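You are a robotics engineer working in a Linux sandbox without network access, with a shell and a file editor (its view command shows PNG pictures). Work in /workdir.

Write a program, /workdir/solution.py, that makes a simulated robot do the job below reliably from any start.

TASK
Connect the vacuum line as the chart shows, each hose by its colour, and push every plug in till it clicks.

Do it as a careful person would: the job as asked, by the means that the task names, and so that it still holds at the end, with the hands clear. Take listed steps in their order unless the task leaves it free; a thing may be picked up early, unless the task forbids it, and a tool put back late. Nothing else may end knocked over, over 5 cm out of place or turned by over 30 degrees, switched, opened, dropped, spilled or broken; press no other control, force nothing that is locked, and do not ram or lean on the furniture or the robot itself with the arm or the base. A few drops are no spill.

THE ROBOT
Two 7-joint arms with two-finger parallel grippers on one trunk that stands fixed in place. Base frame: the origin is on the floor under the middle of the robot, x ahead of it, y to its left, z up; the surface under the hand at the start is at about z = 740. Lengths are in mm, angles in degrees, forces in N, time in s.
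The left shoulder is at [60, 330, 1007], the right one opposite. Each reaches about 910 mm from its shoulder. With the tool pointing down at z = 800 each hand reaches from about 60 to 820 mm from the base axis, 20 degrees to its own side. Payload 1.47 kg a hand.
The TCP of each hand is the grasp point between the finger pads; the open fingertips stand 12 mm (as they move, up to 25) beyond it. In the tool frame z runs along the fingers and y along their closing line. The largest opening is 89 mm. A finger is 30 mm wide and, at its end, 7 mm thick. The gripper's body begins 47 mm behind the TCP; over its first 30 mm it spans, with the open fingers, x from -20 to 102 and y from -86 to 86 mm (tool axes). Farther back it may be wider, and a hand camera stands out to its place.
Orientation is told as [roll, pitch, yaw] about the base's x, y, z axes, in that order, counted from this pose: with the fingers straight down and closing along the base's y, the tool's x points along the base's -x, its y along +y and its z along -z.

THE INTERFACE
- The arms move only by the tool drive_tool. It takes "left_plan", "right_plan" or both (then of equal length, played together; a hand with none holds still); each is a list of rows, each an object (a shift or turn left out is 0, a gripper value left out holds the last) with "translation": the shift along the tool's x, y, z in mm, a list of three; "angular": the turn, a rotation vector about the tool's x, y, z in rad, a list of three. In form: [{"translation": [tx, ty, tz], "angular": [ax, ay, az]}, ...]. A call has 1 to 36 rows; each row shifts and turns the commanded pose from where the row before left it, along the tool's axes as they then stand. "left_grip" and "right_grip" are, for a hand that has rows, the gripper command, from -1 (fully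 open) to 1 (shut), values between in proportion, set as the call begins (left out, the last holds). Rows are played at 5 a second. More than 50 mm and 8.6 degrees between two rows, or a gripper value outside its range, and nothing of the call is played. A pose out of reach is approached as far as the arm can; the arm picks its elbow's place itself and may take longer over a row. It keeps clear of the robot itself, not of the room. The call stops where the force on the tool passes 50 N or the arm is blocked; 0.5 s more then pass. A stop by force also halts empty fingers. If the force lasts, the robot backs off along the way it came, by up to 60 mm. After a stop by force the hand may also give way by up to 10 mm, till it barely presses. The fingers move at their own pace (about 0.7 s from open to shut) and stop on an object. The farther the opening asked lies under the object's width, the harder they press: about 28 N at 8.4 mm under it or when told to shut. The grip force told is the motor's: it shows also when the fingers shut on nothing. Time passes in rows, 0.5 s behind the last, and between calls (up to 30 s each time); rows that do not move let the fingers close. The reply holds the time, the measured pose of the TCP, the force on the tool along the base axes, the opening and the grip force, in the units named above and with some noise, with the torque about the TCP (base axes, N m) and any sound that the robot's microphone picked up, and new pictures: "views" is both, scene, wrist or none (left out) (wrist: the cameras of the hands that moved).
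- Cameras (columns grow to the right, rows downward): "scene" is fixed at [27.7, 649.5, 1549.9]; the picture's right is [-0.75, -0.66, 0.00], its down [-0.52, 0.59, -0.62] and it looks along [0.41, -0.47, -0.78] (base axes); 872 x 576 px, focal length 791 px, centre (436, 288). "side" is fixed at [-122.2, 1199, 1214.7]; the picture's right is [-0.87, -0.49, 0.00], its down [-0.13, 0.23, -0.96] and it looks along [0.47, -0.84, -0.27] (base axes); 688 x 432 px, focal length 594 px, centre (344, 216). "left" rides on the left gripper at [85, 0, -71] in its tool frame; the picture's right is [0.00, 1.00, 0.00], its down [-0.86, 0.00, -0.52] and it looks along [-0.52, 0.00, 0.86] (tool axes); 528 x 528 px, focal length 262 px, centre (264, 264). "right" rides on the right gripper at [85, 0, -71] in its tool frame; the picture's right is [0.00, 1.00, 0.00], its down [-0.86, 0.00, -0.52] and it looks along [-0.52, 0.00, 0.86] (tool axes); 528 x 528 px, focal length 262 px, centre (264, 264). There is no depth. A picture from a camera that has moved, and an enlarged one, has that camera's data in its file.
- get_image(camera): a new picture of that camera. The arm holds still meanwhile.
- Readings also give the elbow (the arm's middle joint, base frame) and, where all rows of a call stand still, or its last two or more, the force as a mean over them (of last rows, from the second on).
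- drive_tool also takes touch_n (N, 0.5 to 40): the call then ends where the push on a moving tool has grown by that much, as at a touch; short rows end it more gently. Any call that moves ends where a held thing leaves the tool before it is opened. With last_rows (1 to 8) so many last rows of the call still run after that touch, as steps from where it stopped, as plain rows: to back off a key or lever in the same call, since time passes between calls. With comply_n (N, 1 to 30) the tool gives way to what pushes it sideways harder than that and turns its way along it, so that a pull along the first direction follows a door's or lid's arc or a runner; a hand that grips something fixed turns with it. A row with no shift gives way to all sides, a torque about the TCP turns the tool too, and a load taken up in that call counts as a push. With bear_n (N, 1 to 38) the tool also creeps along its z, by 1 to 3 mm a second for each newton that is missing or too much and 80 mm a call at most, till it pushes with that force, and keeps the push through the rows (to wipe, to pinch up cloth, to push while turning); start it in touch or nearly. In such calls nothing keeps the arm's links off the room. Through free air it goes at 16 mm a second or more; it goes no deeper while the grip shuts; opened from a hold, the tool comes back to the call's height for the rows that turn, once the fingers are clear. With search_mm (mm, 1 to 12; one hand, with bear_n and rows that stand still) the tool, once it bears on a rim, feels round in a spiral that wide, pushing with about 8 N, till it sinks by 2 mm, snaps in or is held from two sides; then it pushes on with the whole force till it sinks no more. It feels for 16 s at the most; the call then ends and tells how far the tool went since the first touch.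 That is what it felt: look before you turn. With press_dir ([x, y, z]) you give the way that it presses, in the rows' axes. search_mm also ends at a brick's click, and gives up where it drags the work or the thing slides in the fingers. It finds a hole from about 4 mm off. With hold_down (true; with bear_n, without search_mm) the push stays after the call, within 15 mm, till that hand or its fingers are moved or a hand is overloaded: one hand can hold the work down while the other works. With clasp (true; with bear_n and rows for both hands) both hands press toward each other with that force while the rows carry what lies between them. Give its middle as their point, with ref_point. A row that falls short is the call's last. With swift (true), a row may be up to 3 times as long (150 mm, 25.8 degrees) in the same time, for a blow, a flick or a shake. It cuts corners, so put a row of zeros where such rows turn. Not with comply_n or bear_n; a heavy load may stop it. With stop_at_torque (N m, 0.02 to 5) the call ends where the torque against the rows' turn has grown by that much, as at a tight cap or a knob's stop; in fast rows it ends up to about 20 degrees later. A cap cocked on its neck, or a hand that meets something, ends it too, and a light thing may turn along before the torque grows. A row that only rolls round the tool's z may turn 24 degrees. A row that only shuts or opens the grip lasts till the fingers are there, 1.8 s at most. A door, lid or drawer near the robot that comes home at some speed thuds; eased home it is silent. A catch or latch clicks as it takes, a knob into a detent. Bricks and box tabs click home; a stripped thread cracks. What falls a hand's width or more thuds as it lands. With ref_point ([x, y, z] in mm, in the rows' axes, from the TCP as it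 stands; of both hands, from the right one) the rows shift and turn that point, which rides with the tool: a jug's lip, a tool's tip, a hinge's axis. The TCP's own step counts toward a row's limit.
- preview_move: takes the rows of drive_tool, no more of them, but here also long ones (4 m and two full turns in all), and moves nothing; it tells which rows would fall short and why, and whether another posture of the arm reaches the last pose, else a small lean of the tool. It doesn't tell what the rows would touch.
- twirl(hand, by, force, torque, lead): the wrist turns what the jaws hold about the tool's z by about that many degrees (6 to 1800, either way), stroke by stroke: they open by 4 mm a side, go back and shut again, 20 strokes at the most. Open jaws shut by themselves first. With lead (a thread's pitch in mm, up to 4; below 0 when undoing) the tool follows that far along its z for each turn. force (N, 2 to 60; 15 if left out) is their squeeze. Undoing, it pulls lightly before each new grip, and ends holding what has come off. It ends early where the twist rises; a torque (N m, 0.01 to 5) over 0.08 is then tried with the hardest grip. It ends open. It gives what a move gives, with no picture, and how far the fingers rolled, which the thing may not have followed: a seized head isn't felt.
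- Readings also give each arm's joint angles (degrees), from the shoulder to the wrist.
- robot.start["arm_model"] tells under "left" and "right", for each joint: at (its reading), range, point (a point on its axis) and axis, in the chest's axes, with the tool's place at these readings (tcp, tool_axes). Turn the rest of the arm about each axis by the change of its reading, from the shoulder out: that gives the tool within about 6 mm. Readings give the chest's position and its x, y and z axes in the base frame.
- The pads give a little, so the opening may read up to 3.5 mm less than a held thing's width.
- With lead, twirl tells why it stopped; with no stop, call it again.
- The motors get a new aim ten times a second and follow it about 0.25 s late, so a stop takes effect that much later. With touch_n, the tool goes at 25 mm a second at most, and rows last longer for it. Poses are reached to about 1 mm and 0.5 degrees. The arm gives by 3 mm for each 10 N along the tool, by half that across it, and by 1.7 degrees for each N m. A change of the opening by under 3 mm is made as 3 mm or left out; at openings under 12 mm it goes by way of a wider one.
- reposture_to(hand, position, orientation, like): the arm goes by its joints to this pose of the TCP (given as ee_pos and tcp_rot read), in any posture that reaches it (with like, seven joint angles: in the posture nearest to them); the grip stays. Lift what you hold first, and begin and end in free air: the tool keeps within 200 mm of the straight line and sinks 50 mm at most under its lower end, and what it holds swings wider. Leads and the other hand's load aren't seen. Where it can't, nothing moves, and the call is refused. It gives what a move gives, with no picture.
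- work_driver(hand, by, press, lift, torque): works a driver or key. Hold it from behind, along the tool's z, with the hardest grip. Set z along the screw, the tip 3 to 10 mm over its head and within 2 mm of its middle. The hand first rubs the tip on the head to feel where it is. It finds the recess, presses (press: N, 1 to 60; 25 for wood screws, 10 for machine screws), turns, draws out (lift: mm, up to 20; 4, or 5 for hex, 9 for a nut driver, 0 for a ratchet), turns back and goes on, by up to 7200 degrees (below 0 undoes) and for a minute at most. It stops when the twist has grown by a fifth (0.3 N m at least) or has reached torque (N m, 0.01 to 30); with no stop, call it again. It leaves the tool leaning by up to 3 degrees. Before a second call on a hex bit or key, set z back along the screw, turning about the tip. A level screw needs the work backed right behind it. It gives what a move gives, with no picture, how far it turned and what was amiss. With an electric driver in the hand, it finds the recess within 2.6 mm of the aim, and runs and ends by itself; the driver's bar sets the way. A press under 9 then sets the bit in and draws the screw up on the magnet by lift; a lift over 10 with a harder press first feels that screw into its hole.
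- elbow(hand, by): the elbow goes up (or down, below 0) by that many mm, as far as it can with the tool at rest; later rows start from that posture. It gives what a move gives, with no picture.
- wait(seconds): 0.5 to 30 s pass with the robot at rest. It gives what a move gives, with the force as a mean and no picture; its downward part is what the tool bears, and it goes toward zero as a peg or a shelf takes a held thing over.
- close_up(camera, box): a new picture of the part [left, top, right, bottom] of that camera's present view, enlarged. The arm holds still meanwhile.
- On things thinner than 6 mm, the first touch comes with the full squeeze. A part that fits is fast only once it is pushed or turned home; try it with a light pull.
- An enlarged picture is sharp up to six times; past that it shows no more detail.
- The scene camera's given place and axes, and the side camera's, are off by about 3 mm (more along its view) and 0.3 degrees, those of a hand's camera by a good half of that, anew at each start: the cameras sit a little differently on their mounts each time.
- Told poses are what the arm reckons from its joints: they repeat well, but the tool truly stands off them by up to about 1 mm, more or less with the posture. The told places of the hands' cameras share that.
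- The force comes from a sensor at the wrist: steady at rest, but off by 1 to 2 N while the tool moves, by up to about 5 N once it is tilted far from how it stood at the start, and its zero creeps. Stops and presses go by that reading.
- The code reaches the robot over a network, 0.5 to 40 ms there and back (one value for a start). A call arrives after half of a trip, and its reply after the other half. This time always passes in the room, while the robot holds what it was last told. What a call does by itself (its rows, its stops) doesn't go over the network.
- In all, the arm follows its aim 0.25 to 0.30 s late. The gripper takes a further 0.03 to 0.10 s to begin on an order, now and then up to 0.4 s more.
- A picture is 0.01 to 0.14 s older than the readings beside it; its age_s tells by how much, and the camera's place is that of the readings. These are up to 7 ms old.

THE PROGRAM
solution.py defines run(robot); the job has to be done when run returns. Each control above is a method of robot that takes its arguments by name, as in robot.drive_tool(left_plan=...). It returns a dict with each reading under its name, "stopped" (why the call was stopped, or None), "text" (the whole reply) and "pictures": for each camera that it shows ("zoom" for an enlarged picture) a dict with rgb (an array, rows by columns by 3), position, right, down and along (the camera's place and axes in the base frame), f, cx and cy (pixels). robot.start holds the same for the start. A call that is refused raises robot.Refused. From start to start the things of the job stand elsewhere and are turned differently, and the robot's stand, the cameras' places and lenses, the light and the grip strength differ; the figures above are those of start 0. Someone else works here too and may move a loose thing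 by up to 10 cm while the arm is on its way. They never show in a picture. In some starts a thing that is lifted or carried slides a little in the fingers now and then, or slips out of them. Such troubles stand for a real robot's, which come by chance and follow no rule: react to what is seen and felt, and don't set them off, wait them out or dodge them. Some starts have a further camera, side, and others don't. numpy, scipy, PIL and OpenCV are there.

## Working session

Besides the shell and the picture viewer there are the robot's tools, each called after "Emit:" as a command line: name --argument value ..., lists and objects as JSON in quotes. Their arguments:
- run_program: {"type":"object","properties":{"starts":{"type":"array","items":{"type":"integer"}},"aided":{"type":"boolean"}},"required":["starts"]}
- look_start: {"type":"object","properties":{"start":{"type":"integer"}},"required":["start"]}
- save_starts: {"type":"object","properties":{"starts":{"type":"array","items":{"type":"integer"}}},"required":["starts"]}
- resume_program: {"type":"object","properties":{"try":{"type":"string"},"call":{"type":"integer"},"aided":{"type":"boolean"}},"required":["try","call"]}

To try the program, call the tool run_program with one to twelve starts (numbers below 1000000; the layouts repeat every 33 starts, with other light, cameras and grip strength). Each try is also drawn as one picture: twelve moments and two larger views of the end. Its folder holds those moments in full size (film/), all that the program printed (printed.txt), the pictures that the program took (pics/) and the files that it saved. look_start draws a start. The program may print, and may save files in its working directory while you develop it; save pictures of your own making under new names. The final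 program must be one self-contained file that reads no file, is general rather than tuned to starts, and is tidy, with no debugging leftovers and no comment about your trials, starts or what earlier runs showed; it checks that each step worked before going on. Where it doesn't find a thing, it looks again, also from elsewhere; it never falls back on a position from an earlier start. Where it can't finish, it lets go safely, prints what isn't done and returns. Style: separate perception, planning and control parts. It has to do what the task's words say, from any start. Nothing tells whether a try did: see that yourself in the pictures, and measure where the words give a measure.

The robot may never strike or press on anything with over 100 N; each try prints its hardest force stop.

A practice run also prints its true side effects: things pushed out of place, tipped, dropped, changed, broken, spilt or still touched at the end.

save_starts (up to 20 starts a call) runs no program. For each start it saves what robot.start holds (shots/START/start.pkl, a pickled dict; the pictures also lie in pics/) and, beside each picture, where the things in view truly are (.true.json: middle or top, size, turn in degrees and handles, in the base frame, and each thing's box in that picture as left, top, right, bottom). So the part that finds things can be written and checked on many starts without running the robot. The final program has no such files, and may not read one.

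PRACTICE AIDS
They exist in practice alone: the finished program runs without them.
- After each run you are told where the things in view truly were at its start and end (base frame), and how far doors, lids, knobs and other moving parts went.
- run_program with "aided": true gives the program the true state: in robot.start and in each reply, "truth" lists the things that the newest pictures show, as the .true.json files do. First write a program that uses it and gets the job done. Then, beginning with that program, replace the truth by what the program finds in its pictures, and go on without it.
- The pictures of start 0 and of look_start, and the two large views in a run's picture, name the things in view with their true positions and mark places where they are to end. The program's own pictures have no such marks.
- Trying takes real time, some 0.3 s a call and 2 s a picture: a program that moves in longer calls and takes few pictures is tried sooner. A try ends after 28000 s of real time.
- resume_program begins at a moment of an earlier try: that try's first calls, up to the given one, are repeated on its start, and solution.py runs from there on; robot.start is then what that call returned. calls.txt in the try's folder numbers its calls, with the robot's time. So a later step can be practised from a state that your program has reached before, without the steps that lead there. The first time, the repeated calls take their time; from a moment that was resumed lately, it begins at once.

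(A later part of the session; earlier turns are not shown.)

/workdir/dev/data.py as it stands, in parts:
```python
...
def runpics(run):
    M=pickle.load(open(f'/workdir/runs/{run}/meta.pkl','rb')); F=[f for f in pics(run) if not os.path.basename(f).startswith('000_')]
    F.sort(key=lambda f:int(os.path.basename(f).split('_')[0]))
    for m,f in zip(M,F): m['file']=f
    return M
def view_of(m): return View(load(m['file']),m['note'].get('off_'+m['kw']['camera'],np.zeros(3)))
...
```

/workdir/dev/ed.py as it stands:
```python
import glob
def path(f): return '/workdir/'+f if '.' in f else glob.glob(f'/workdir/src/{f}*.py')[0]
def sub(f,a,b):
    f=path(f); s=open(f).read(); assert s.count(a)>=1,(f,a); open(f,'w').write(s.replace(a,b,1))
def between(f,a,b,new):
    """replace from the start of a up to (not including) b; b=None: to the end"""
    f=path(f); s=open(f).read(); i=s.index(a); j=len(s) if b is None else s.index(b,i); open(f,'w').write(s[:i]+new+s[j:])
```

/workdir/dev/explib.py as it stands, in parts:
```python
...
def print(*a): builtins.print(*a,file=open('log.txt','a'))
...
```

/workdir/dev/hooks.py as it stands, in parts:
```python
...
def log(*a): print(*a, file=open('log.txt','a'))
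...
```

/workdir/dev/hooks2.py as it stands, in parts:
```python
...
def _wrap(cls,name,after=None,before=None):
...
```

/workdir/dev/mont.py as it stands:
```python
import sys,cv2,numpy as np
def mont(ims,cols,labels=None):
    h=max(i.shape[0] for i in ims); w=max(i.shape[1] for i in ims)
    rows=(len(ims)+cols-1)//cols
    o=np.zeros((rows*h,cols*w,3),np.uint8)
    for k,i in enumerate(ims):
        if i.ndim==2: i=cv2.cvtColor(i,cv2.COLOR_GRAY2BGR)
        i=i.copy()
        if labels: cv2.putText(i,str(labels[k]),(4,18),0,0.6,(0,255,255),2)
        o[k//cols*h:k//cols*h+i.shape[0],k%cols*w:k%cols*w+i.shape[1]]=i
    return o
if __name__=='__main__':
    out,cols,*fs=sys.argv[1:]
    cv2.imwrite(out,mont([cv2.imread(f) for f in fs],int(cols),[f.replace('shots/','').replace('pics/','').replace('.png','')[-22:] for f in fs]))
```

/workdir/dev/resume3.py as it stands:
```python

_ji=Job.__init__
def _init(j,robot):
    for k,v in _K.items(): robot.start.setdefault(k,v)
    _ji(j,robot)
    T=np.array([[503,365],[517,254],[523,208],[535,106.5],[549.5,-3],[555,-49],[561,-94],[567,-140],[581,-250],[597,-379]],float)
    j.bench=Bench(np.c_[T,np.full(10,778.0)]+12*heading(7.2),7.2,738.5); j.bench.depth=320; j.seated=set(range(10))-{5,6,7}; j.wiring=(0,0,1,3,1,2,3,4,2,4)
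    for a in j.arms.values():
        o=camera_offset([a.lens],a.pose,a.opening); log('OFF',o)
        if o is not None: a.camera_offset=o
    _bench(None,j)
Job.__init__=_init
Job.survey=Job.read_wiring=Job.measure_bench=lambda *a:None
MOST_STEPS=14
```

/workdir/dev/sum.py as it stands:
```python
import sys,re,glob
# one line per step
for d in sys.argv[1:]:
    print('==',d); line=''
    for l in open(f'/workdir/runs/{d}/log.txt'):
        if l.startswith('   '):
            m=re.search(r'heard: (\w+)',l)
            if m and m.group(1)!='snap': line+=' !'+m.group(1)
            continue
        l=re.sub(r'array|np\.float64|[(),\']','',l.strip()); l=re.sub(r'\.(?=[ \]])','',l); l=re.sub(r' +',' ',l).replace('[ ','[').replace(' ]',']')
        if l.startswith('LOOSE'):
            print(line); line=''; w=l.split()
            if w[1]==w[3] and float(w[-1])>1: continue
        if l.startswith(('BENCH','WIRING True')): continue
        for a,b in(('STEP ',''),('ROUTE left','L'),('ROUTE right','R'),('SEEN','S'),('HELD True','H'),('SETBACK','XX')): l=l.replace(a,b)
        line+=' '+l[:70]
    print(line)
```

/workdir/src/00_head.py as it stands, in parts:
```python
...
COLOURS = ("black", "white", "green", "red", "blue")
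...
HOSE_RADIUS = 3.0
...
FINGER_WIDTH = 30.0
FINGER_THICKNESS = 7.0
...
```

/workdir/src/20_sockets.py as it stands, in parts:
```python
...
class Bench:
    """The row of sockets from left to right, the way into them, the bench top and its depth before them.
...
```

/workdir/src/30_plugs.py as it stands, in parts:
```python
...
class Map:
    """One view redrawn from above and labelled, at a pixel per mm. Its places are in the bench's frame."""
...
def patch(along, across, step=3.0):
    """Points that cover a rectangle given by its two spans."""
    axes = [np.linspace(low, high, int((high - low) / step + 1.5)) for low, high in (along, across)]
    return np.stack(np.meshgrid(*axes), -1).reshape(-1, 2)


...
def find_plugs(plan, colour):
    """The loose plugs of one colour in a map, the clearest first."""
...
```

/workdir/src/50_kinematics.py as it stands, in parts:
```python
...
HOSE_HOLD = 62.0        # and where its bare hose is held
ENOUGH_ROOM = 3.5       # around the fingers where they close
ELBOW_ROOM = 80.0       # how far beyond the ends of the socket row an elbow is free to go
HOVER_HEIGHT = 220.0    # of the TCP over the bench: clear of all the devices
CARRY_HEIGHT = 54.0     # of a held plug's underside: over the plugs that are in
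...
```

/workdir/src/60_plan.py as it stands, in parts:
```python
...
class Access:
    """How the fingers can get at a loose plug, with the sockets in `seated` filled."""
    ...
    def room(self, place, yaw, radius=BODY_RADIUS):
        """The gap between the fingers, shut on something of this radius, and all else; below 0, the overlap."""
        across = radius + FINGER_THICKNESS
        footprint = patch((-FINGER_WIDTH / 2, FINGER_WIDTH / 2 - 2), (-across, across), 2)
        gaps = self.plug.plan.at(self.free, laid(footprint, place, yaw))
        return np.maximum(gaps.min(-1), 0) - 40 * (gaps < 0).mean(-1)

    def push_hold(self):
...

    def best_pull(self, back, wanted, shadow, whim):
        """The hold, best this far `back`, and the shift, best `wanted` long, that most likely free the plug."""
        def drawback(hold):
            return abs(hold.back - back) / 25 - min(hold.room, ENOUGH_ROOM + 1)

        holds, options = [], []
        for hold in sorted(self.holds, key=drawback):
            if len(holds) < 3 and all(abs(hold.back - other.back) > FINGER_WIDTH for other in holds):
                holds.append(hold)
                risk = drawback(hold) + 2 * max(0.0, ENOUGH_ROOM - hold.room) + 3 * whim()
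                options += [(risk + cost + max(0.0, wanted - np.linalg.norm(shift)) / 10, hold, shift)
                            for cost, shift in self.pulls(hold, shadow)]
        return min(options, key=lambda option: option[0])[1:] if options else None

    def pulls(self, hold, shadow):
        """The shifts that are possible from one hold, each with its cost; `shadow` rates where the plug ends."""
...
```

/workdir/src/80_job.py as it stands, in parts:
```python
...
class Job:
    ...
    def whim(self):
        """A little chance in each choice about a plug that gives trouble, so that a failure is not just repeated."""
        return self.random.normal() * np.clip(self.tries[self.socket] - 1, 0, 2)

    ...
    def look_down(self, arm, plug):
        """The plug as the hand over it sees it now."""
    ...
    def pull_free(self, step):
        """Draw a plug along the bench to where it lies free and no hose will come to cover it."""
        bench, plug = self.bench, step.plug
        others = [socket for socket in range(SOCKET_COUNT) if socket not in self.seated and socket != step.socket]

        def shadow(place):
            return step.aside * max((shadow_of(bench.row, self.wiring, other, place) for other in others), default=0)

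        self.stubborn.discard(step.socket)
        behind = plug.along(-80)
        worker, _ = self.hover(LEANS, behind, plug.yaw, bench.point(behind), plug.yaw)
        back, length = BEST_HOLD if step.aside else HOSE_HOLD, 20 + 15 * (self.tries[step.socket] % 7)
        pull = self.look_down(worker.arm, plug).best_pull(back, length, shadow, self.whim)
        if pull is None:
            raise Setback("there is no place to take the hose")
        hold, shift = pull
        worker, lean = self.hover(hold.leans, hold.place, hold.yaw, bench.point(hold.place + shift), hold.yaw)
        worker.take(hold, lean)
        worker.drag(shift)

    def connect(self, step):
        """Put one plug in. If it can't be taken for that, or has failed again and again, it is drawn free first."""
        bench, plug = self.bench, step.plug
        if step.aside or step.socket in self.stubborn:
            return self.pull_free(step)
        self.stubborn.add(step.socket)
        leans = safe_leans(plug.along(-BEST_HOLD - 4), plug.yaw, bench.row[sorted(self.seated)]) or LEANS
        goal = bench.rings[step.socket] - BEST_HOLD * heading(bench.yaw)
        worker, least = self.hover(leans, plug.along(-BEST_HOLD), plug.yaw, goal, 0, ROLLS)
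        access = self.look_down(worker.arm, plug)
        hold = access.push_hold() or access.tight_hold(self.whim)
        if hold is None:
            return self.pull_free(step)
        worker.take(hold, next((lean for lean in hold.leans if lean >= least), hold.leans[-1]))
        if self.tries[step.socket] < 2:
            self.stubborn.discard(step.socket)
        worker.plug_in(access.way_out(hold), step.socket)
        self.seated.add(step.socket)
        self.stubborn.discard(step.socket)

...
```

```bash
cd /workdir; python3 dev/sum.py 035_start502579 | cut -c1-260 | head -24; grep -n -A22 "^STEP 0" runs/035*/log.txt | cut -c1-125
```

```text
== 035_start502579
 OFF [-2 1 3.2] OFF [1.4 0 1.8]
 0 #4 green [-13 -126] -29 -> 5 R 18 S 1.8 [1.2 -0.5 0.8] 1 90 hold None TIGHT 14.0 [-0 -12] -3.5 28 12.0 XX the fingers did not get down to the bench
 1 #23 green [-13 -130] -31 -> 5 R 8 S 1.8 [1.3 0 0.8] 2 90 hold None PULL 170.0 [-166 -91] 34 5.6 [-38 -13] L 8
 2 #43 green [-13 -127] -30 -> 5 R 23 S 1.8 [1.6 -0.2 0.8] 1 90 hold None TIGHT None R 8 S 1.79 [1.8 -0.3 0.8] 1 90 hold None PULL 166.0 [-164 -93] 38 5.0 [-37 -16] L 8
 3 #66 green [-14 -124] -28 -> 5 R 18 S 1.78 [-0.2 -0.4 0.8] 1 90 hold None TIGHT 14.0 [0 -12] -3.2 28 10.0 XX the fingers did not get down to the bench
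 4 #85 red [-9 -96] -4 -> 6 R 8 S 1.8 [1.4 -0.8 -2.2] -1 86 hold None TIGHT 14.0 [-0 12] -6.8 8 15.0 XX the fingers did not get down to the bench
 5 #104 green [-14 -120] -30 -> 5 R 8 S 1.77 [1.2 -0.5 -0.2] 0 91 hold None PULL 166.0 [-165 -94] 39 7.6 [-44 -19] L 8
 6 #124 red [-13 -101] -6 -> 6 R 8 S 1.72 [3.8 -0.5 -3.2] 1 87 hold None PULL 154.0 [-163 -65] -51 7.8 [-6 39] R 8
 7 #144 blue [-1 -185] 17 -> 7 L 13 S 1.35 [4 -0.3 -1.2] 0 83 hold None TIGHT None L 8 S 1.27 [3.2 -1.3 -1.2] 0 83 hold None PULL 70.0 [-68 -205] 14 15.4 [-58 17] L 8
 8 #165 blue [-70 -151] 38 -> 7 L 8 S 1.8 [1.5 -1.8 -1.2] 0 84 hold 22.0 43.3 8 HELD 0.68 [-1.4 -0.1 -0.2] -6 err [0 -1.1 -1.2 -0.1] PUSH True [0.6 -0.1 -0.1]
 9 #195 red [-13 -65] 7 -> 6 L 8 S 1.8 [3.2 -1.7 -4.2] -1 89 hold None TIGHT 14.0 [-0 12] -9.3 8 13.0 XX the fingers did not get down to the bench
 10 #214 red [-15 -59] 7 -> 6 L 8 S 1.67 [3.2 -0.8 -1.2] 1 87 hold None PULL 150.0 [-165 -54] -41 5.6 [-23 33] R 8
 11 #234 red [-18 -42] 14 -> 6 L 8 S 1.8 [2.5 -1.4 -5.2] 0 91 hold None TIGHT None L 8 S 1.75 [4.2 -2.1 -5.2] 1 91 hold None PULL 150.0 [-167 -47] -37 8.4 [-17 22] R 8
 12 #257 green [-15 -73] -16 -> 5 L 8 S 1.72 [2.1 -0.5 0.8] 1 90 hold None TIGHT None R 8 S 1.73 [1.5 -0 0.8] 1 90 hold None PULL 14.0 [-28 -67] -14 -3.7 [-86 -52] R 13 XX the fingers way down is barred
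 13 #275 red [-21 -32] 18 -> 6 R 8 S 1.8 [1.5 -0.4 -7.2] 0 93 hold None TIGHT None L 8 S 1.78 [6 -1.1 -7.2] 0 93 hold None PULL 146.0 [-165 -47] -29 5.0 [-35 20] L 8 Traceback most recent call last: File "solution.py" line 1803 in _jrun File "solution.py" line
9:STEP 0 #4 green [ -13. -126.] -29 -> 5 
10-   #5 t=388.4 rep l reposture [ 362.3  260.  1028.7] [0.  0.  7.3] F [ 0.3  0.4 -0.2] w 88.8 0.1 q [  13  -33    0  137   
11-   #6 t=390.7 rep r reposture [ 590.6 -143.4  959.6] [  0.   -0.1 -21.9] F [-0.2  0.1  0.1] w 88.8 0.1 q [  19   18    0  
12-ROUTE right 18
13-   #7 pic4 right run/connect/look_down
14-SEEN 1.8 (array([ 1.2, -0.5,  0.8]), 1, 90) hold None
15-TIGHT (14.0, array([ -0., -12.]), -3.5, 28, np.float64(12.0))
16-   #8 t=393.6 dri r descend [ 535.9 -134.8  876.7] [  0.  -27.9 -24. ] F [-0.3  0.1  0. ] w 22.0 0.0 q [ 29   7  -1 130 -4
17-   #9 t=397.8 dri r descend [ 534.7 -134.   786. ] [  0.  -27.9 -24. ] F [-0.1  0.4 -0.1] w 22.0 0.0 q [ 31  20  -5 129 -5
18-   #10 t=399.1 dri r edge_in [ 538.9 -125.9  787.4] [  0.  -27.9 -24. ] F [-0.2  0.2  0.2] w 22.0 0.0 q [ 31  20  -4 128 -
19-   #11 t=401.2 dri r touch_down [ 539.3 -126.3  779.6] [  0.  -28.3 -24.5] F [0.1 0.2 0.6] w 22.0 0.2 q [ 31  22  -5 127 -
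20-   #12 t=403.0 dri r edge_in [ 537.2 -130.5  782.8] [  0.1 -27.9 -24.1] F [-0.2  0.5  1.7] w 22.0 0.0 q [ 31  21  -5 128 -
21-   #13 t=404.1 dri r touch_down [ 537.3 -129.8  781.5] [  0.  -27.8 -24.1] F [0.1 0.2 0.6] w 22.0 0.5 q [ 31  21  -5 128 -
22-   #14 t=405.4 dri r edge_in [ 534.7 -137.   784.3] [  0.  -27.8 -24.1] F [-0.3  0.3  0. ] w 22.0 0.2 q [ 30  20  -5 129 -
23-   #15 t=406.7 dri r touch_down [ 535.2 -136.3  783.9] [  0.  -27.9 -24.1] F [-0.1  0.   0.3] w 22.0 0.1 q [ 30  20  -5 12
24-SETBACK the fingers did not get down to the bench
25-   #16 t=410.5 dri r withdraw [ 529.6 -136.5  862.7] [  0.  -28.4 -24. ] F [-0.5  0.2 -0.1] w 22.0 0.0 q [ 28   8  -1 132 
26-   #17 t=412.0 dri r withdraw [ 478.5 -142.8  978.6] [  0.  -28.4 -24. ] F [-0.4  0.3 -0.5] w 22.0 0.1 q [  31  -13    2  
27-   #18 t=413.1 dri r withdraw [ 479.1 -143.2  978.3] [  0.  -28.3 -24. ] F [-0.4  0.2 -0.2] w 88.8 0.1 q [  31  -12    2  
28-   #19 t=415.1 rep r reposture [ 426.8 -254.7 1028. ] [ 0.2 -0.1 -0.4] F [-0.3  0.1 -0.1] w 88.8 0.1 q [  13  -20   -1  12
29-   #20 t=416.1 rep l reposture [ 369.8  201.7 1028.8] [0.2 0.1 7.3] F [0.6 0.3 0.1] w 88.8 0.1 q [  22  -28    1  133    0
30-   #21 pic5 right run/inspect/gap_at
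31-   gap 5 None 0.27
```

```bash
cd /workdir; cat dev/data.py dev/lib.py dev/common.py | cut -c1-200; cat src/35_held.py | sed -n 1,60p
```

```text
from lib import *
def runpics(run):
    M=pickle.load(open(f'/workdir/runs/{run}/meta.pkl','rb')); F=[f for f in pics(run) if not os.path.basename(f).startswith('000_')]
    F.sort(key=lambda f:int(os.path.basename(f).split('_')[0]))
    for m,f in zip(M,F): m['file']=f
    return M
def view_of(m): return View(load(m['file']),m['note'].get('off_'+m['kw']['camera'],np.zeros(3)))
def true_plugs(truth):
    out=[]
    for t in truth or []:
        if 'plug' in t['name']:
            y=wrap(t['yaw']+90); y=y if abs(y)<100 else wrap(y+180)
            out.append((t['name'].split()[0],np.array(t['centre'])+12*heading(y),y,t['tilt']))
    return out
from common import *
import time
exec(''.join(open(f).read() for f in sorted(glob.glob('/workdir/src/[0-9]*.py'))),globals())
def pics(run): return sorted(glob.glob(f'/workdir/runs/{run}/pics/*.png'))
import json,pickle,glob,os,sys,numpy as np,cv2
sys.path.insert(0,'/workdir'); sys.path.insert(0,'/workdir/dev')
from mont import mont
np.set_printoptions(precision=2,suppress=True,linewidth=170)
def load(png):
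    c=json.load(open(png[:-4]+'.json'))
    for k in ('position','right','down','along'): c[k]=np.array(c[k],float)
    c['rgb']=cv2.imread(png)[...,::-1].copy()
    return c
def proj(c,P):
    d=np.asarray(P,float)-c['position']; z=d@c['along']
    return np.stack([c['cx']+c['f']*(d@c['right'])/z-.5,c['cy']+c['f']*(d@c['down'])/z-.5],-1)
def ray(c,uv):
    uv=np.asarray(uv,float)
    d=c['along']+((uv[...,:1]+.5-c['cx'])*c['right']+(uv[...,1:]+.5-c['cy'])*c['down'])/c['f']
    return d/np.linalg.norm(d,axis=-1,keepdims=True)
def tri(obs):
    A=np.zeros((3,3));b=np.zeros(3)
    for o,d in obs:
        M=np.eye(3)-np.outer(d,d);A+=M;b+=M@o
    p=np.linalg.solve(A,b)
    return p,[np.linalg.norm(np.cross(p-o,d)) for o,d in obs]
# ---- a plug from close by

def plug_edges():
    """The edges of a plug that show from behind and above, in its own frame: points and their directions."""
    def rim(x, radius, angle):
        return np.array([x, radius * np.sin(np.radians(angle)), radius * np.cos(np.radians(angle))])

    corner, rear, end = BODY_RADIUS / np.cos(np.pi / 8), -BODY_LENGTH, -BODY_LENGTH - BOOT_LENGTH
    edges = [(rim(0, corner, angle), rim(0, corner, angle + 45), 12) for angle in (-67.5, -22.5, 22.5)]
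    edges += [(rim(rear, corner - 0.3, angle), rim(rear, corner - 0.3, angle + 45), 5)
              for angle in (-157.5, -67.5, -22.5, 22.5, 112.5)]
    edges += [(rim(x, radius, angle), rim(x, radius, angle + 30), count) for angle in range(-90, 90, 30)
              for x, radius, count in ((rear, BOOT_RADII[0], 3), (end, HOSE_RADIUS, 2))]
    edges += [(rim(rear, BOOT_RADII[0], angle), rim(end, BOOT_RADII[1], angle), 5) for angle in (-97, 97)]
    edges += [(rim(rear, corner, angle), rim(0, corner, angle), 5) for angle in (-22.5, 22.5)]
    return (np.concatenate([np.linspace(a, b, 2 * count + 1)[1::2] for a, b, count in edges]),
            np.concatenate([np.tile(unit(b - a), (count, 1)) for a, b, count in edges]))


def fit_plug_pose(view, expected, reach, spread):
    """The pose of a plug seen from close by, and how well its edges show (0 to 1).

    It is sought within `reach` of the expected pose and thought likely within `spread`;
    both give the shift ahead, to the left and up, and the angle by which the pin is raised.
    """
    image = smooth(np.sqrt(view.rgb + 4), 0.25 * view.scale(expected.place))
    slopes = np.gradient(image, axis=1) + 1j * np.gradient(image, axis=0)
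    power = (abs(slopes) ** 2).sum(2)
    grain = (slopes ** 2).sum(2) / (power + 2 * np.sqrt(power * np.median(power)) + 3 * np.median(power))
    points, directions = plug_edges()

    def axes_of(values):
        return expected.axes @ Rotation.from_rotvec(np.outer(values[:, 3], [0, -1, 0]), degrees=True).as_matrix()

    def rate(values, grain):
        axes, places = axes_of(values).transpose(0, 2, 1), expected.apply(values[:, None, :3])
        pixels = view.project(points @ axes + places)
        normals = unit(view.project((points + directions) @ axes + places) - pixels) @ [1j, -1]
        shown = (sample(grain, pixels) * normals.conj() ** 2).real.mean(1)
        return shown, shown - 0.02 * np.log1p(((values / spread) ** 2)).sum(1)

    steps = np.array([1.0, 0.6, 1.0, 3.0])
    counts = (np.asarray(reach) / steps).astype(int)
    values = steps * np.array(list(product(*(range(-count, count + 1) for count in counts))))
    blur = 0.3 * view.scale(expected.place)
    blurred = 1.5 * (smooth(grain.real, blur) + 1j * smooth(grain.imag, blur))
    merit = np.concatenate([rate(batch, blurred)[1] for batch in np.array_split(values, len(values) // 500 + 1)])
    nudges = np.array(list(product(*((-1, 0, 1) if count else (0,) for count in counts))))
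    for kept, share in ((30, 0.4), (8, 0.2), (2, 0.1)):
        values = (values[np.argsort(-merit)[:kept], None] + share * steps * nudges).reshape(-1, 4)
        shown, merit = rate(values, grain)
    best = merit.argmax()
    return Pose(expected.apply(values[best, :3]), axes_of(values)[best]), shown[best]


def find_held_plug(view, expected):
    """The pose of the plug between the fingers, or None if none shows there."""
    pose, shown = fit_plug_pose(view, expected, reach=(18, 0.7, 15, 33), spread=(3, 1, 1, 10))
    return pose if shown > 0.3 else None
```

```bash
cd /workdir; cp -r src dev/src_v3; cd dev; python3 - <<'E'
from ed import *
sub('50','ENOUGH_ROOM = 3.5       # around the fingers where they close\n','ENOUGH_ROOM = 3.5       # around the fingers where they close\nBUNDLE_RADIUS = 11.0    # takes in a hose and another one that runs along it or is twisted round it\n')
sub('60','''        """The gap between the fingers, shut on something of this radius, and all else; below 0, the overlap."""
        across = radius + FINGER_THICKNESS
        footprint = patch((-FINGER_WIDTH / 2, FINGER_WIDTH / 2 - 2), (-across, across), 2)
''','''        """The gap between the fingers, shut on something of this radius, and all else; below 0, the overlap."""
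        across = radius + FINGER_THICKNESS
        footprint = patch((-FINGER_WIDTH / 2, FINGER_WIDTH / 2 - 2), (-across, across), 2)
        if radius == BUNDLE_RADIUS:
            footprint = footprint[abs(footprint[:, 1]) > radius]
''')
sub('60','''    def best_pull(self, back''','''    def bundle_holds(self):
        """Where another hose leaves no room beside this one, the free holds on both together."""
        holds = [replace(hold, width=2 * BUNDLE_RADIUS, room=self.room(hold.place, hold.yaw, BUNDLE_RADIUS))
                 for hold in self.holds if hold.room < 0 and hold.width == 2 * HOSE_RADIUS]
        return [hold for hold in holds if hold.room >= ENOUGH_ROOM]

    def best_pull(self, back''')
sub('60','''            return abs(hold.back - back) / 25 - min(hold.room, ENOUGH_ROOM + 1)
''','''            return abs(hold.back - back) / 25 - min(hold.room, ENOUGH_ROOM + 1) + 3 * (hold.width == 2 * BUNDLE_RADIUS)
''')
sub('60','sorted(self.holds, key=drawback)','sorted(self.holds + self.bundle_holds(), key=drawback)')
E
cat > t_pull.py <<'E'
from data import *
W=(0,0,1,3,1,2,3,4,2,4)
for run in sys.argv[1:]:
  for d in sorted(glob.glob(f'/workdir/runs/{run}*/meta.pkl')):
    r=d.split('/')[-2]
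    for m in runpics(r):
        if not m['who'].endswith('pull_free/look_down'): continue
        n=m['note']; b=Bench(*n['bench'][:3]); b.depth=n['bench'][3]
        plan=Map(view_of(m),b); P=find_plugs(plan,n['colour'])
        if not P: continue
        p=min(P,key=lambda p:np.linalg.norm(p.place-n['plug'][0]))
        a=Access(p,W,set(n['seated']))
        B=a.bundle_holds()
        if not B and len(sys.argv)>2: continue
        h,s=a.best_pull(62,35,lambda p:0,lambda:0)
        print(r,m['n'],COLOURS[p.colour],p.place.round(),'bundles',[(int(x.back),round(float(x.room))) for x in B][::2],'->',h.back,h.width,round(float(h.room),1),s.round())
        if B:
            x=min(B,key=lambda x:abs(x.back-62)); o=sorted(a.pulls(x,lambda p:0),key=lambda o:o[0]); o2=sorted(a.pulls(h,lambda p:0),key=lambda o:o[0])
            print('     ',[(round(float(c),1),s.round()) for c,s in o[:3]],'chosen',round(float(o2[0][0]),1))
E
python3 t_pull.py 035
```

```text
035_start502579 26 green [ -16. -131.] bundles [(182, 4)] -> 170.0 6.0 5.6 [-38. -13.]
      [(5.9, array([-13., -16.])), (6.8, array([-18., -22.])), (8.4, array([-16., -12.]))] chosen 3.3
035_start502579 49 green [ -15. -128.] bundles [] -> 166.0 6.0 5.0 [-37. -16.]
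035_start502579 107 green [ -14. -119.] bundles [] -> 166.0 6.0 7.6 [-44. -19.]
035_start502579 127 red [ -16. -102.] bundles [(110, 4)] -> 154.0 6.0 7.8 [-6. 39.]
      [(5.9, array([-24.,  42.])), (6.0, array([-20.,  35.])), (6.5, array([-10.,  39.]))] chosen -2.2
035_start502579 149 blue [  -1. -186.] bundles [] -> 70.0 6.0 15.4 [-58.  17.]
035_start502579 217 red [-18. -61.] bundles [(106, 4)] -> 150.0 6.0 5.6 [-23.  33.]
      [(6.8, array([-25.,  31.])), (8.5, array([-48.,  35.])), (8.9, array([-16.,  37.]))] chosen -2.6
035_start502579 240 red [-21. -47.] bundles [(186, 4)] -> 150.0 6.0 8.4 [-17.  22.]
      [(3.9, array([-10.,  18.])), (4.0, array([-13.,  25.])), (9.6, array([-5., 19.]))] chosen -0.5
035_start502579 263 green [-14. -70.] bundles [] -> 154.0 6.0 5.0 [-41. -25.]
035_start502579 281 red [-23. -36.] bundles [(186, 6)] -> 146.0 6.0 5.0 [-35.  20.]
      [(2.9, array([-10.,  17.])), (6.3, array([-14.,  14.])), (7.2, array([-14.,  24.]))] chosen 1.4
```

```bash
cd /workdir; cp dev/src_v3/60_plan.py src/; cd dev; python3 - <<'E'
from ed import *
sub('50','BUNDLE_RADIUS = 11.0','BUNDLE_RADIUS = 16.0')
sub('60','''        footprint = patch((-FINGER_WIDTH / 2, FINGER_WIDTH / 2 - 2), (-across, across), 2)
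''','''        footprint = patch((-FINGER_WIDTH / 2, FINGER_WIDTH / 2 - 2), (-across, across), 2)
        if radius == BUNDLE_RADIUS:
            footprint = footprint[abs(footprint[:, 1]) > radius]
''')
sub('60','''    def best_pull(self, back''','''    def bundle_pull(self):
        """If another hose is twisted round this one: a hold on both, and the shift that leaves room before the pins."""
        holds = [hold for hold in self.holds if abs(hold.back - HOSE_HOLD - 15) < 20]
        if not holds or self.plug.place[0] < -50 or max(hold.room for hold in holds) > 0:
            return None
        hold = max((replace(hold, width=2 * BUNDLE_RADIUS, room=self.room(hold.place, hold.yaw, BUNDLE_RADIUS))
                    for hold in holds), key=lambda hold: hold.room)
        return (hold, np.array([-90 - self.plug.place[0], 0])) if hold.room > 0 else None

    def best_pull(self, back''')
sub('80','''        pull = self.look_down(worker.arm, plug).best_pull(back, length, shadow, self.whim)
''','''        access = self.look_down(worker.arm, plug)
        pull = (self.whim() >= 0 and access.bundle_pull()) or access.best_pull(back, length, shadow, self.whim)
''')
sub('dev/t_pull.py','''        B=a.bundle_holds()''','''        B=a.bundle_pull(); (B or len(sys.argv)==2) and print(r,m['n'],COLOURS[p.colour],p.place.round(),B and (B[0].back,round(float(B[0].room),1),B[1].round())); continue''')
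open('hooks2.py','a').write('''_wrap(Access,'bundle_pull',lambda r,*a:r and log('PULL bundle',(r[0].back,r[0].place.round(),round(r[0].yaw),round(float(r[0].room),1),r[1].round())))
''')
E
python3 t_pull.py 035; python3 t_pull.py 019 023 024 031; cd ..; sed -i 's/MOST_STEPS=14/MOST_STEPS=12/' dev/resume3.py; dev/build.sh dev/hooks.py dev/hooks2.py dev/K.py dev/resume3.py
```

```text
035_start502579 26 green [ -16. -131.] (78.0, 7.4, array([-74.,   0.]))
035_start502579 49 green [ -15. -128.] (94.0, 6.6, array([-75.,   0.]))
035_start502579 107 green [ -14. -119.] (74.0, 6.6, array([-76.,   0.]))
035_start502579 127 red [ -16. -102.] (86.0, 7.6, array([-74.,   0.]))
035_start502579 149 blue [  -1. -186.] None
035_start502579 217 red [-18. -61.] (66.0, 8.0, array([-72.,   0.]))
035_start502579 240 red [-21. -47.] (78.0, 8.0, array([-69.,   0.]))
035_start502579 263 green [-14. -70.] (82.0, 8.0, array([-76.,   0.]))
035_start502579 281 red [-23. -36.] (82.0, 8.0, array([-67.,   0.]))
019_start75 309 white [-46. 254.] (62.0, 8.6, array([-44.,   0.]))
019_start83 329 green [-13. -67.] (82.0, 8.0, array([-77.,   0.]))
019_start83 349 green [-13. -95.] (82.0, 6.0, array([-77.,   0.]))
019_start83 370 green [ -26. -108.] (82.0, 5.2, array([-64.,   0.]))
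019_start83 388 red [-46. -78.] (66.0, 6.0, array([-44.,   0.]))
023_start82 310 blue [ -13. -214.] (66.0, 8.4, array([-77.,   0.]))
023_start82 344 blue [ -23. -237.] (74.0, 8.0, array([-67.,   0.]))
023_start88 247 green [ -17. -126.] (74.0, 8.0, array([-73.,   0.]))
023_start88 313 green [ -18. -116.] (82.0, 7.2, array([-72.,   0.]))
023_start88 407 green [-14. -98.] (86.0, 7.4, array([-76.,   0.]))
023_start88 428 green [ -31. -110.] (86.0, 6.6, array([-59.,   0.]))
023_start92 328 red [-34. -45.] (94.0, 2.0, array([-56.,   0.]))
023_start92 358 red [-32. -40.] (94.0, 2.2, array([-58.,   0.]))
023_start92 388 red [-32. -40.] (94.0, 2.2, array([-58.,   0.]))
023_start92 418 red [-32. -40.] (94.0, 1.4, array([-58.,   0.]))
023_start92 608 red [-31.  44.] (94.0, 3.2, array([-59.,   0.]))
024_start115 286 blue [ -16. -219.] (66.0, 8.8, array([-74.,   0.]))
024_start115 320 blue [ -30. -244.] (66.0, 7.6, array([-60.,   0.]))
024_start115 401 blue [ -22. -275.] (78.0, 7.4, array([-68.,   0.]))
024_start121 259 green [ -29. -146.] (94.0, 2.0, array([-61.,   0.]))
024_start121 312 green [ -11. -117.] (70.0, 7.0, array([-79.,   0.]))
024_start129 238 green [-42. -52.] (94.0, 5.0, array([-48.,   0.]))
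024_start154 308 green [ -28. -147.] (94.0, 1.0, array([-62.,   0.]))
024_start154 354 green [ -12. -122.] (74.0, 7.2, array([-78.,   0.]))
```

Emit:
resume_program --try "034_start502579" --call 241 --aided true

```text
start 502579: the program ran to its end; ended at 794 s after 247 calls; force stops 0; side effects: none; picture: runs/036_start502579/film.png
truly, at the start (base frame, mm): black hose middle [248.0, 244.0, 744.0]; black hose plug middle [333.0, 340.0, 746.0], turned -69.0 degrees; black hose plug middle [383.0, 239.0, 747.0], turned -69.0 degrees; white hose middle [357.0, 213.0, 742.0]; white hose plug middle [479.0, 266.0, 746.0], turned -92.0 degrees; white hose plug middle [474.0, 150.0, 746.0], turned -92.0 degrees; red hose middle [379.0, -122.0, 743.0]; red hose plug middle [395.0, 1.0, 746.0], turned -37.0 degrees; red hose plug middle [491.0, -45.0, 747.0], turned -31.0 degrees; green hose middle [386.0, -129.0, 746.0]; green hose plug middle [517.0, -136.0, 746.0], turned -119.0 degrees; green hose plug middle [465.0, -238.0, 747.0], turned -120.0 degrees; blue hose middle [432.0, -235.0, 746.0]; blue hose plug middle [558.0, -192.0, 746.0], turned -97.0 degrees; blue hose plug middle [543.0, -306.0, 746.0], turned -96.0 degrees
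truly, at the end (base frame, mm): black hose middle [393.0, 295.0, 759.0]; black hose plug middle [503.0, 365.0, 778.0], turned -83.0 degrees; black hose plug middle [517.0, 254.0, 778.0], turned -82.0 degrees; white hose middle [426.0, 88.0, 763.0]; white hose plug middle [523.0, 208.0, 778.0], turned -82.0 degrees; white hose plug middle [550.0, -3.0, 778.0], turned -83.0 degrees; red hose middle [425.0, 2.0, 751.0]; red hose plug middle [536.0, 107.0, 778.0], turned -82.0 degrees; red hose plug middle [539.0, -79.0, 748.0], turned -82.0 degrees; green hose middle [454.0, -167.0, 753.0]; green hose plug middle [548.0, -102.0, 746.0], turned -109.0 degrees; green hose plug middle [581.0, -250.0, 778.0], turned -84.0 degrees; blue hose middle [477.0, -273.0, 765.0]; blue hose plug middle [567.0, -140.0, 778.0], turned -83.0 degrees; blue hose plug middle [598.0, -379.0, 778.0], turned -83.0 degrees; hose chart middle [880.0, -55.0, 871.0], turned -89.0 degrees
Not done: too many steps went wrong. Sockets, counted from the left, with no plug home: 6, 7.
```

```bash
cd /workdir; python3 dev/sum.py 036_start502579 | sed -E 's/ S [0-9.]+ \[[^]]*\]//g' | cut -c1-200 | head -15; grep -A16 -m1 "^PULL bundle" runs/036*/log.txt | cut -c1-105; cat dev/pv.py | head -20
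```

```text
== 036_start502579
 OFF [-2 1.1 3.4] OFF [1.5 0.3 1.8]
 0 #4 green [-13 -126] -29 -> 5 R 18 1 90 hold None TIGHT 14.0 [0 -12] -3.3 28 13.0 XX the fingers did not get down to the bench
 1 #23 green [-13 -131] -31 -> 5 R 8 0 90 hold None PULL bundle 94.0 [-96 -83] -22 7.2 [-75 0] R 8
 2 #42 green [-12 -124] -30 -> 5 R 23 1 90 hold None TIGHT 14.0 [0 -12] -3.7 28 14.0 XX the fingers did not get down to the bench
 3 #61 green [-14 -133] -32 -> 5 L 8 0 90 hold None PULL bundle 74.0 [-78 -94] -30 8.0 [-74 0] R 8
 4 #81 red [-23 -120] -17 -> 6 R 8 -1 85 hold None TIGHT 18.0 [-0 12] -7.7 8 4.0 XX the fingers did not get down to the bench
 5 #100 red [-12 -112] -13 -> 6 R 8 1 85 hold None PULL bundle 86.0 [-99 -91] -24 7.6 [-75 0] R 8
 6 #120 red [-15 -110] -11 -> 6 R 8 0 85 hold None TIGHT 14.0 [-0 12] -7.0 8 11.0 XX the fingers did not get down to the bench
 7 #139 green [-14 -132] -32 -> 5 R 23 1 90 hold None TIGHT None L 8 1 90 hold None PULL bundle 74.0 [-76 -93] -28 7.4 [-77 0] R 8
 8 #162 red [-27 -119] -18 -> 6 R 8 1 87 hold None PULL 150.0 [-166 -65] -47 4.4 [2 48] R 8
 9 #182 blue [2 -180] 21 -> 7 R 8 0 82 hold None TIGHT None L 8 1 82 hold None PULL 74.0 [-67 -204] 13 14.2 [-77 23] L 8
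 10 #203 blue [-106 -124] 56 -> 7 L 8 0 85 hold 22.0 36.6 8 HELD 0.69 [-2.1 -0 -0.4] -6 err [-0.5 -0.2 -0.5 -1.3] PUSH True [0.2 -0 0.2]
 11 #233 red [-22 -76] 0 -> 6 R 8 0 90 hold None TIGHT 14.0 [-0 12] -7.3 8 6.0 XX the fingers did not get down to the bench Traceback most recent call last: File "solution.py" line 1816 in _jrun File 
PULL bundle (94.0, array([-96., -83.]), -22, 7.2, array([-75.,   0.]))
   #27 t=419.6 rep l reposture [ 367.2  219.7 1027.7] [0.1 0.1 7.3] F [0.4 0.  0.2] w 88.8 0.0 q [  21  -
   #28 t=420.6 rep r reposture [ 525.7 -111.9  958.4] [  0.    0.  -14.5] F [0.2 0.6 0.1] w 88.8 0.0 q [ 
ROUTE right 8
   #29 t=421.9 dri r descend [474.2 -98.2 875.4] [  0.   -8.  -14.4] F [-0.2  0.   0.2] w 42.4 0.1 q [  2
   #30 t=426.7 dri r descend [474.1 -98.7 771.8] [  0.   -7.9 -14.8] F [-0.2  0.4  0.1] w 42.4 0.0 q [  3
   #31 t=428.8 dri r touch_down [474.1 -98.7 763.8] [  0.   -7.9 -14.8] F [-0.2  0.1  0.4] w 42.4 0.0 q [
   #32 t=429.9 dri r take [473.7 -98.6 764.9] [  0.1  -7.9 -14.8] F [-1.6 -0.1  2.3] w 8.8 27.7 q [  30  
   #33 t=430.8 dri r drag [467.6 -98.9 767.8] [  0.2  -8.  -14.8] F [-0.2  0.4 -0.5] w 8.4 27.7 q [  30  
   #34 t=431.6 dri r drag [469.7 -98.3 766.8] [  0.1  -7.9 -14.8] F [-0.2  0.1  0. ] w 8.4 28.0 q [  30  
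   #35 t=432.7 dri r drag [470.1 -98.4 766.7] [  0.1  -8.  -14.8] F [-0.3  0.1  0. ] w 44.4 0.0 q [  30  
   #36 t=437.3 dri r withdraw [466.3 -99.5 863.8] [  0.2  -8.  -14.8] F [-0.3  0.2  0.1] w 44.4 0.0 q [  
   #37 t=438.4 dri r withdraw [465.5 -99.9 978.6] [  0.2  -8.  -14.8] F [-0.5  0.3  0.2] w 44.4 0.1 q [  
   #38 t=439.6 dri r withdraw [465.7 -99.8 978.2] [  0.2  -8.  -14.8] F [-0.4  0.3  0.1] w 88.4 0.0 q [  
   #39 t=441.1 rep r reposture [ 426.3 -254.5 1028.5] [ 0.  -0.3 -0.2] F [-0.5  0.3  0.3] w 88.4 0.0 q [ 
   #40 t=441.9 rep l reposture [ 369.9  202.1 1028. ] [0.2 0.1 7.3] F [0.2 0.1 0. ] w 88.8 0.1 q [  22  -
   #41 pic9 left _jrun/run/find_loose_plugs/overview
from data import *
# pv.py size cols run:n,n,n run:n ...  (n = my call number; nearest picture at or after it)
size=int(sys.argv[1]); cols=int(sys.argv[2]); ims=[];L=[]
for a in sys.argv[3:]:
    run,ns=a.split(':'); M=runpics(run)
    for n in ns.split(','):
        m=next(m for m in M if m['n']>=int(n)); ims.append(cv2.resize(cv2.imread(m['file']),(size,size),interpolation=cv2.INTER_AREA)); L.append(run[9:]+':'+str(m['n']))
cv2.imwrite('../view/m.png',mont(ims,cols,L))
```

```bash
cd /workdir && ls && ls runs | tail -20 && wc -l src/*.py && md5sum dev/solution_v3.py solution.py && diff -r dev/src_v3 src
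```

```text
dev
pics
runs
shots
solution.py
src
start0
view
033_start813984
033_start866030
033_start873310
033_start881211
033_start910824
033_start980911
034_start135433
034_start256400
034_start354832
034_start380729
034_start38892
034_start453280
034_start49337
034_start502579
034_start583162
034_start649824
034_start660494
034_start715423
035_start502579
036_start502579
  106 src/00_head.py
  132 src/10_view.py
  101 src/20_sockets.py
   57 src/25_chart.py
  221 src/30_plugs.py
   89 src/35_held.py
   87 src/50_kinematics.py
  271 src/60_plan.py
  163 src/70_control.py
  501 src/80_job.py
 1728 total
d6ce49ea61e05cbb3dd4ac4824a0f5e2  dev/solution_v3.py
063e11d4675cd59feec9ad75b9f330da  solution.py
diff -r dev/src_v3/50_kinematics.py src/50_kinematics.py
8a9
> BUNDLE_RADIUS = 16.0    # takes in a hose and another one that runs along it or is twisted round it
diff -r dev/src_v3/60_plan.py src/60_plan.py
145a146,147
>         if radius == BUNDLE_RADIUS:
>             footprint = footprint[abs(footprint[:, 1]) > radius]
174a177,185
> 
>     def bundle_pull(self):
>         """If another hose is twisted round this one: a hold on both, and the shift that leaves room before the pins."""
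>         holds = [hold for hold in self.holds if abs(hold.back - HOSE_HOLD - 15) < 20]
>         if not holds or self.plug.place[0] < -50 or max(hold.room for hold in holds) > 0:
>             return None
>         hold = max((replace(hold, width=2 * BUNDLE_RADIUS, room=self.room(hold.place, hold.yaw, BUNDLE_RADIUS))
>                     for hold in holds), key=lambda hold: hold.room)
>         return (hold, np.array([-90 - self.plug.place[0], 0])) if hold.room > 0 else None
diff -r dev/src_v3/80_job.py src/80_job.py
416c416,417
<         pull = self.look_down(worker.arm, plug).best_pull(back, length, shadow, self.whim)
---
>         access = self.look_down(worker.arm, plug)
>         pull = (self.whim() >= 0 and access.bundle_pull()) or access.best_pull(back, length, shadow, self.whim)
```

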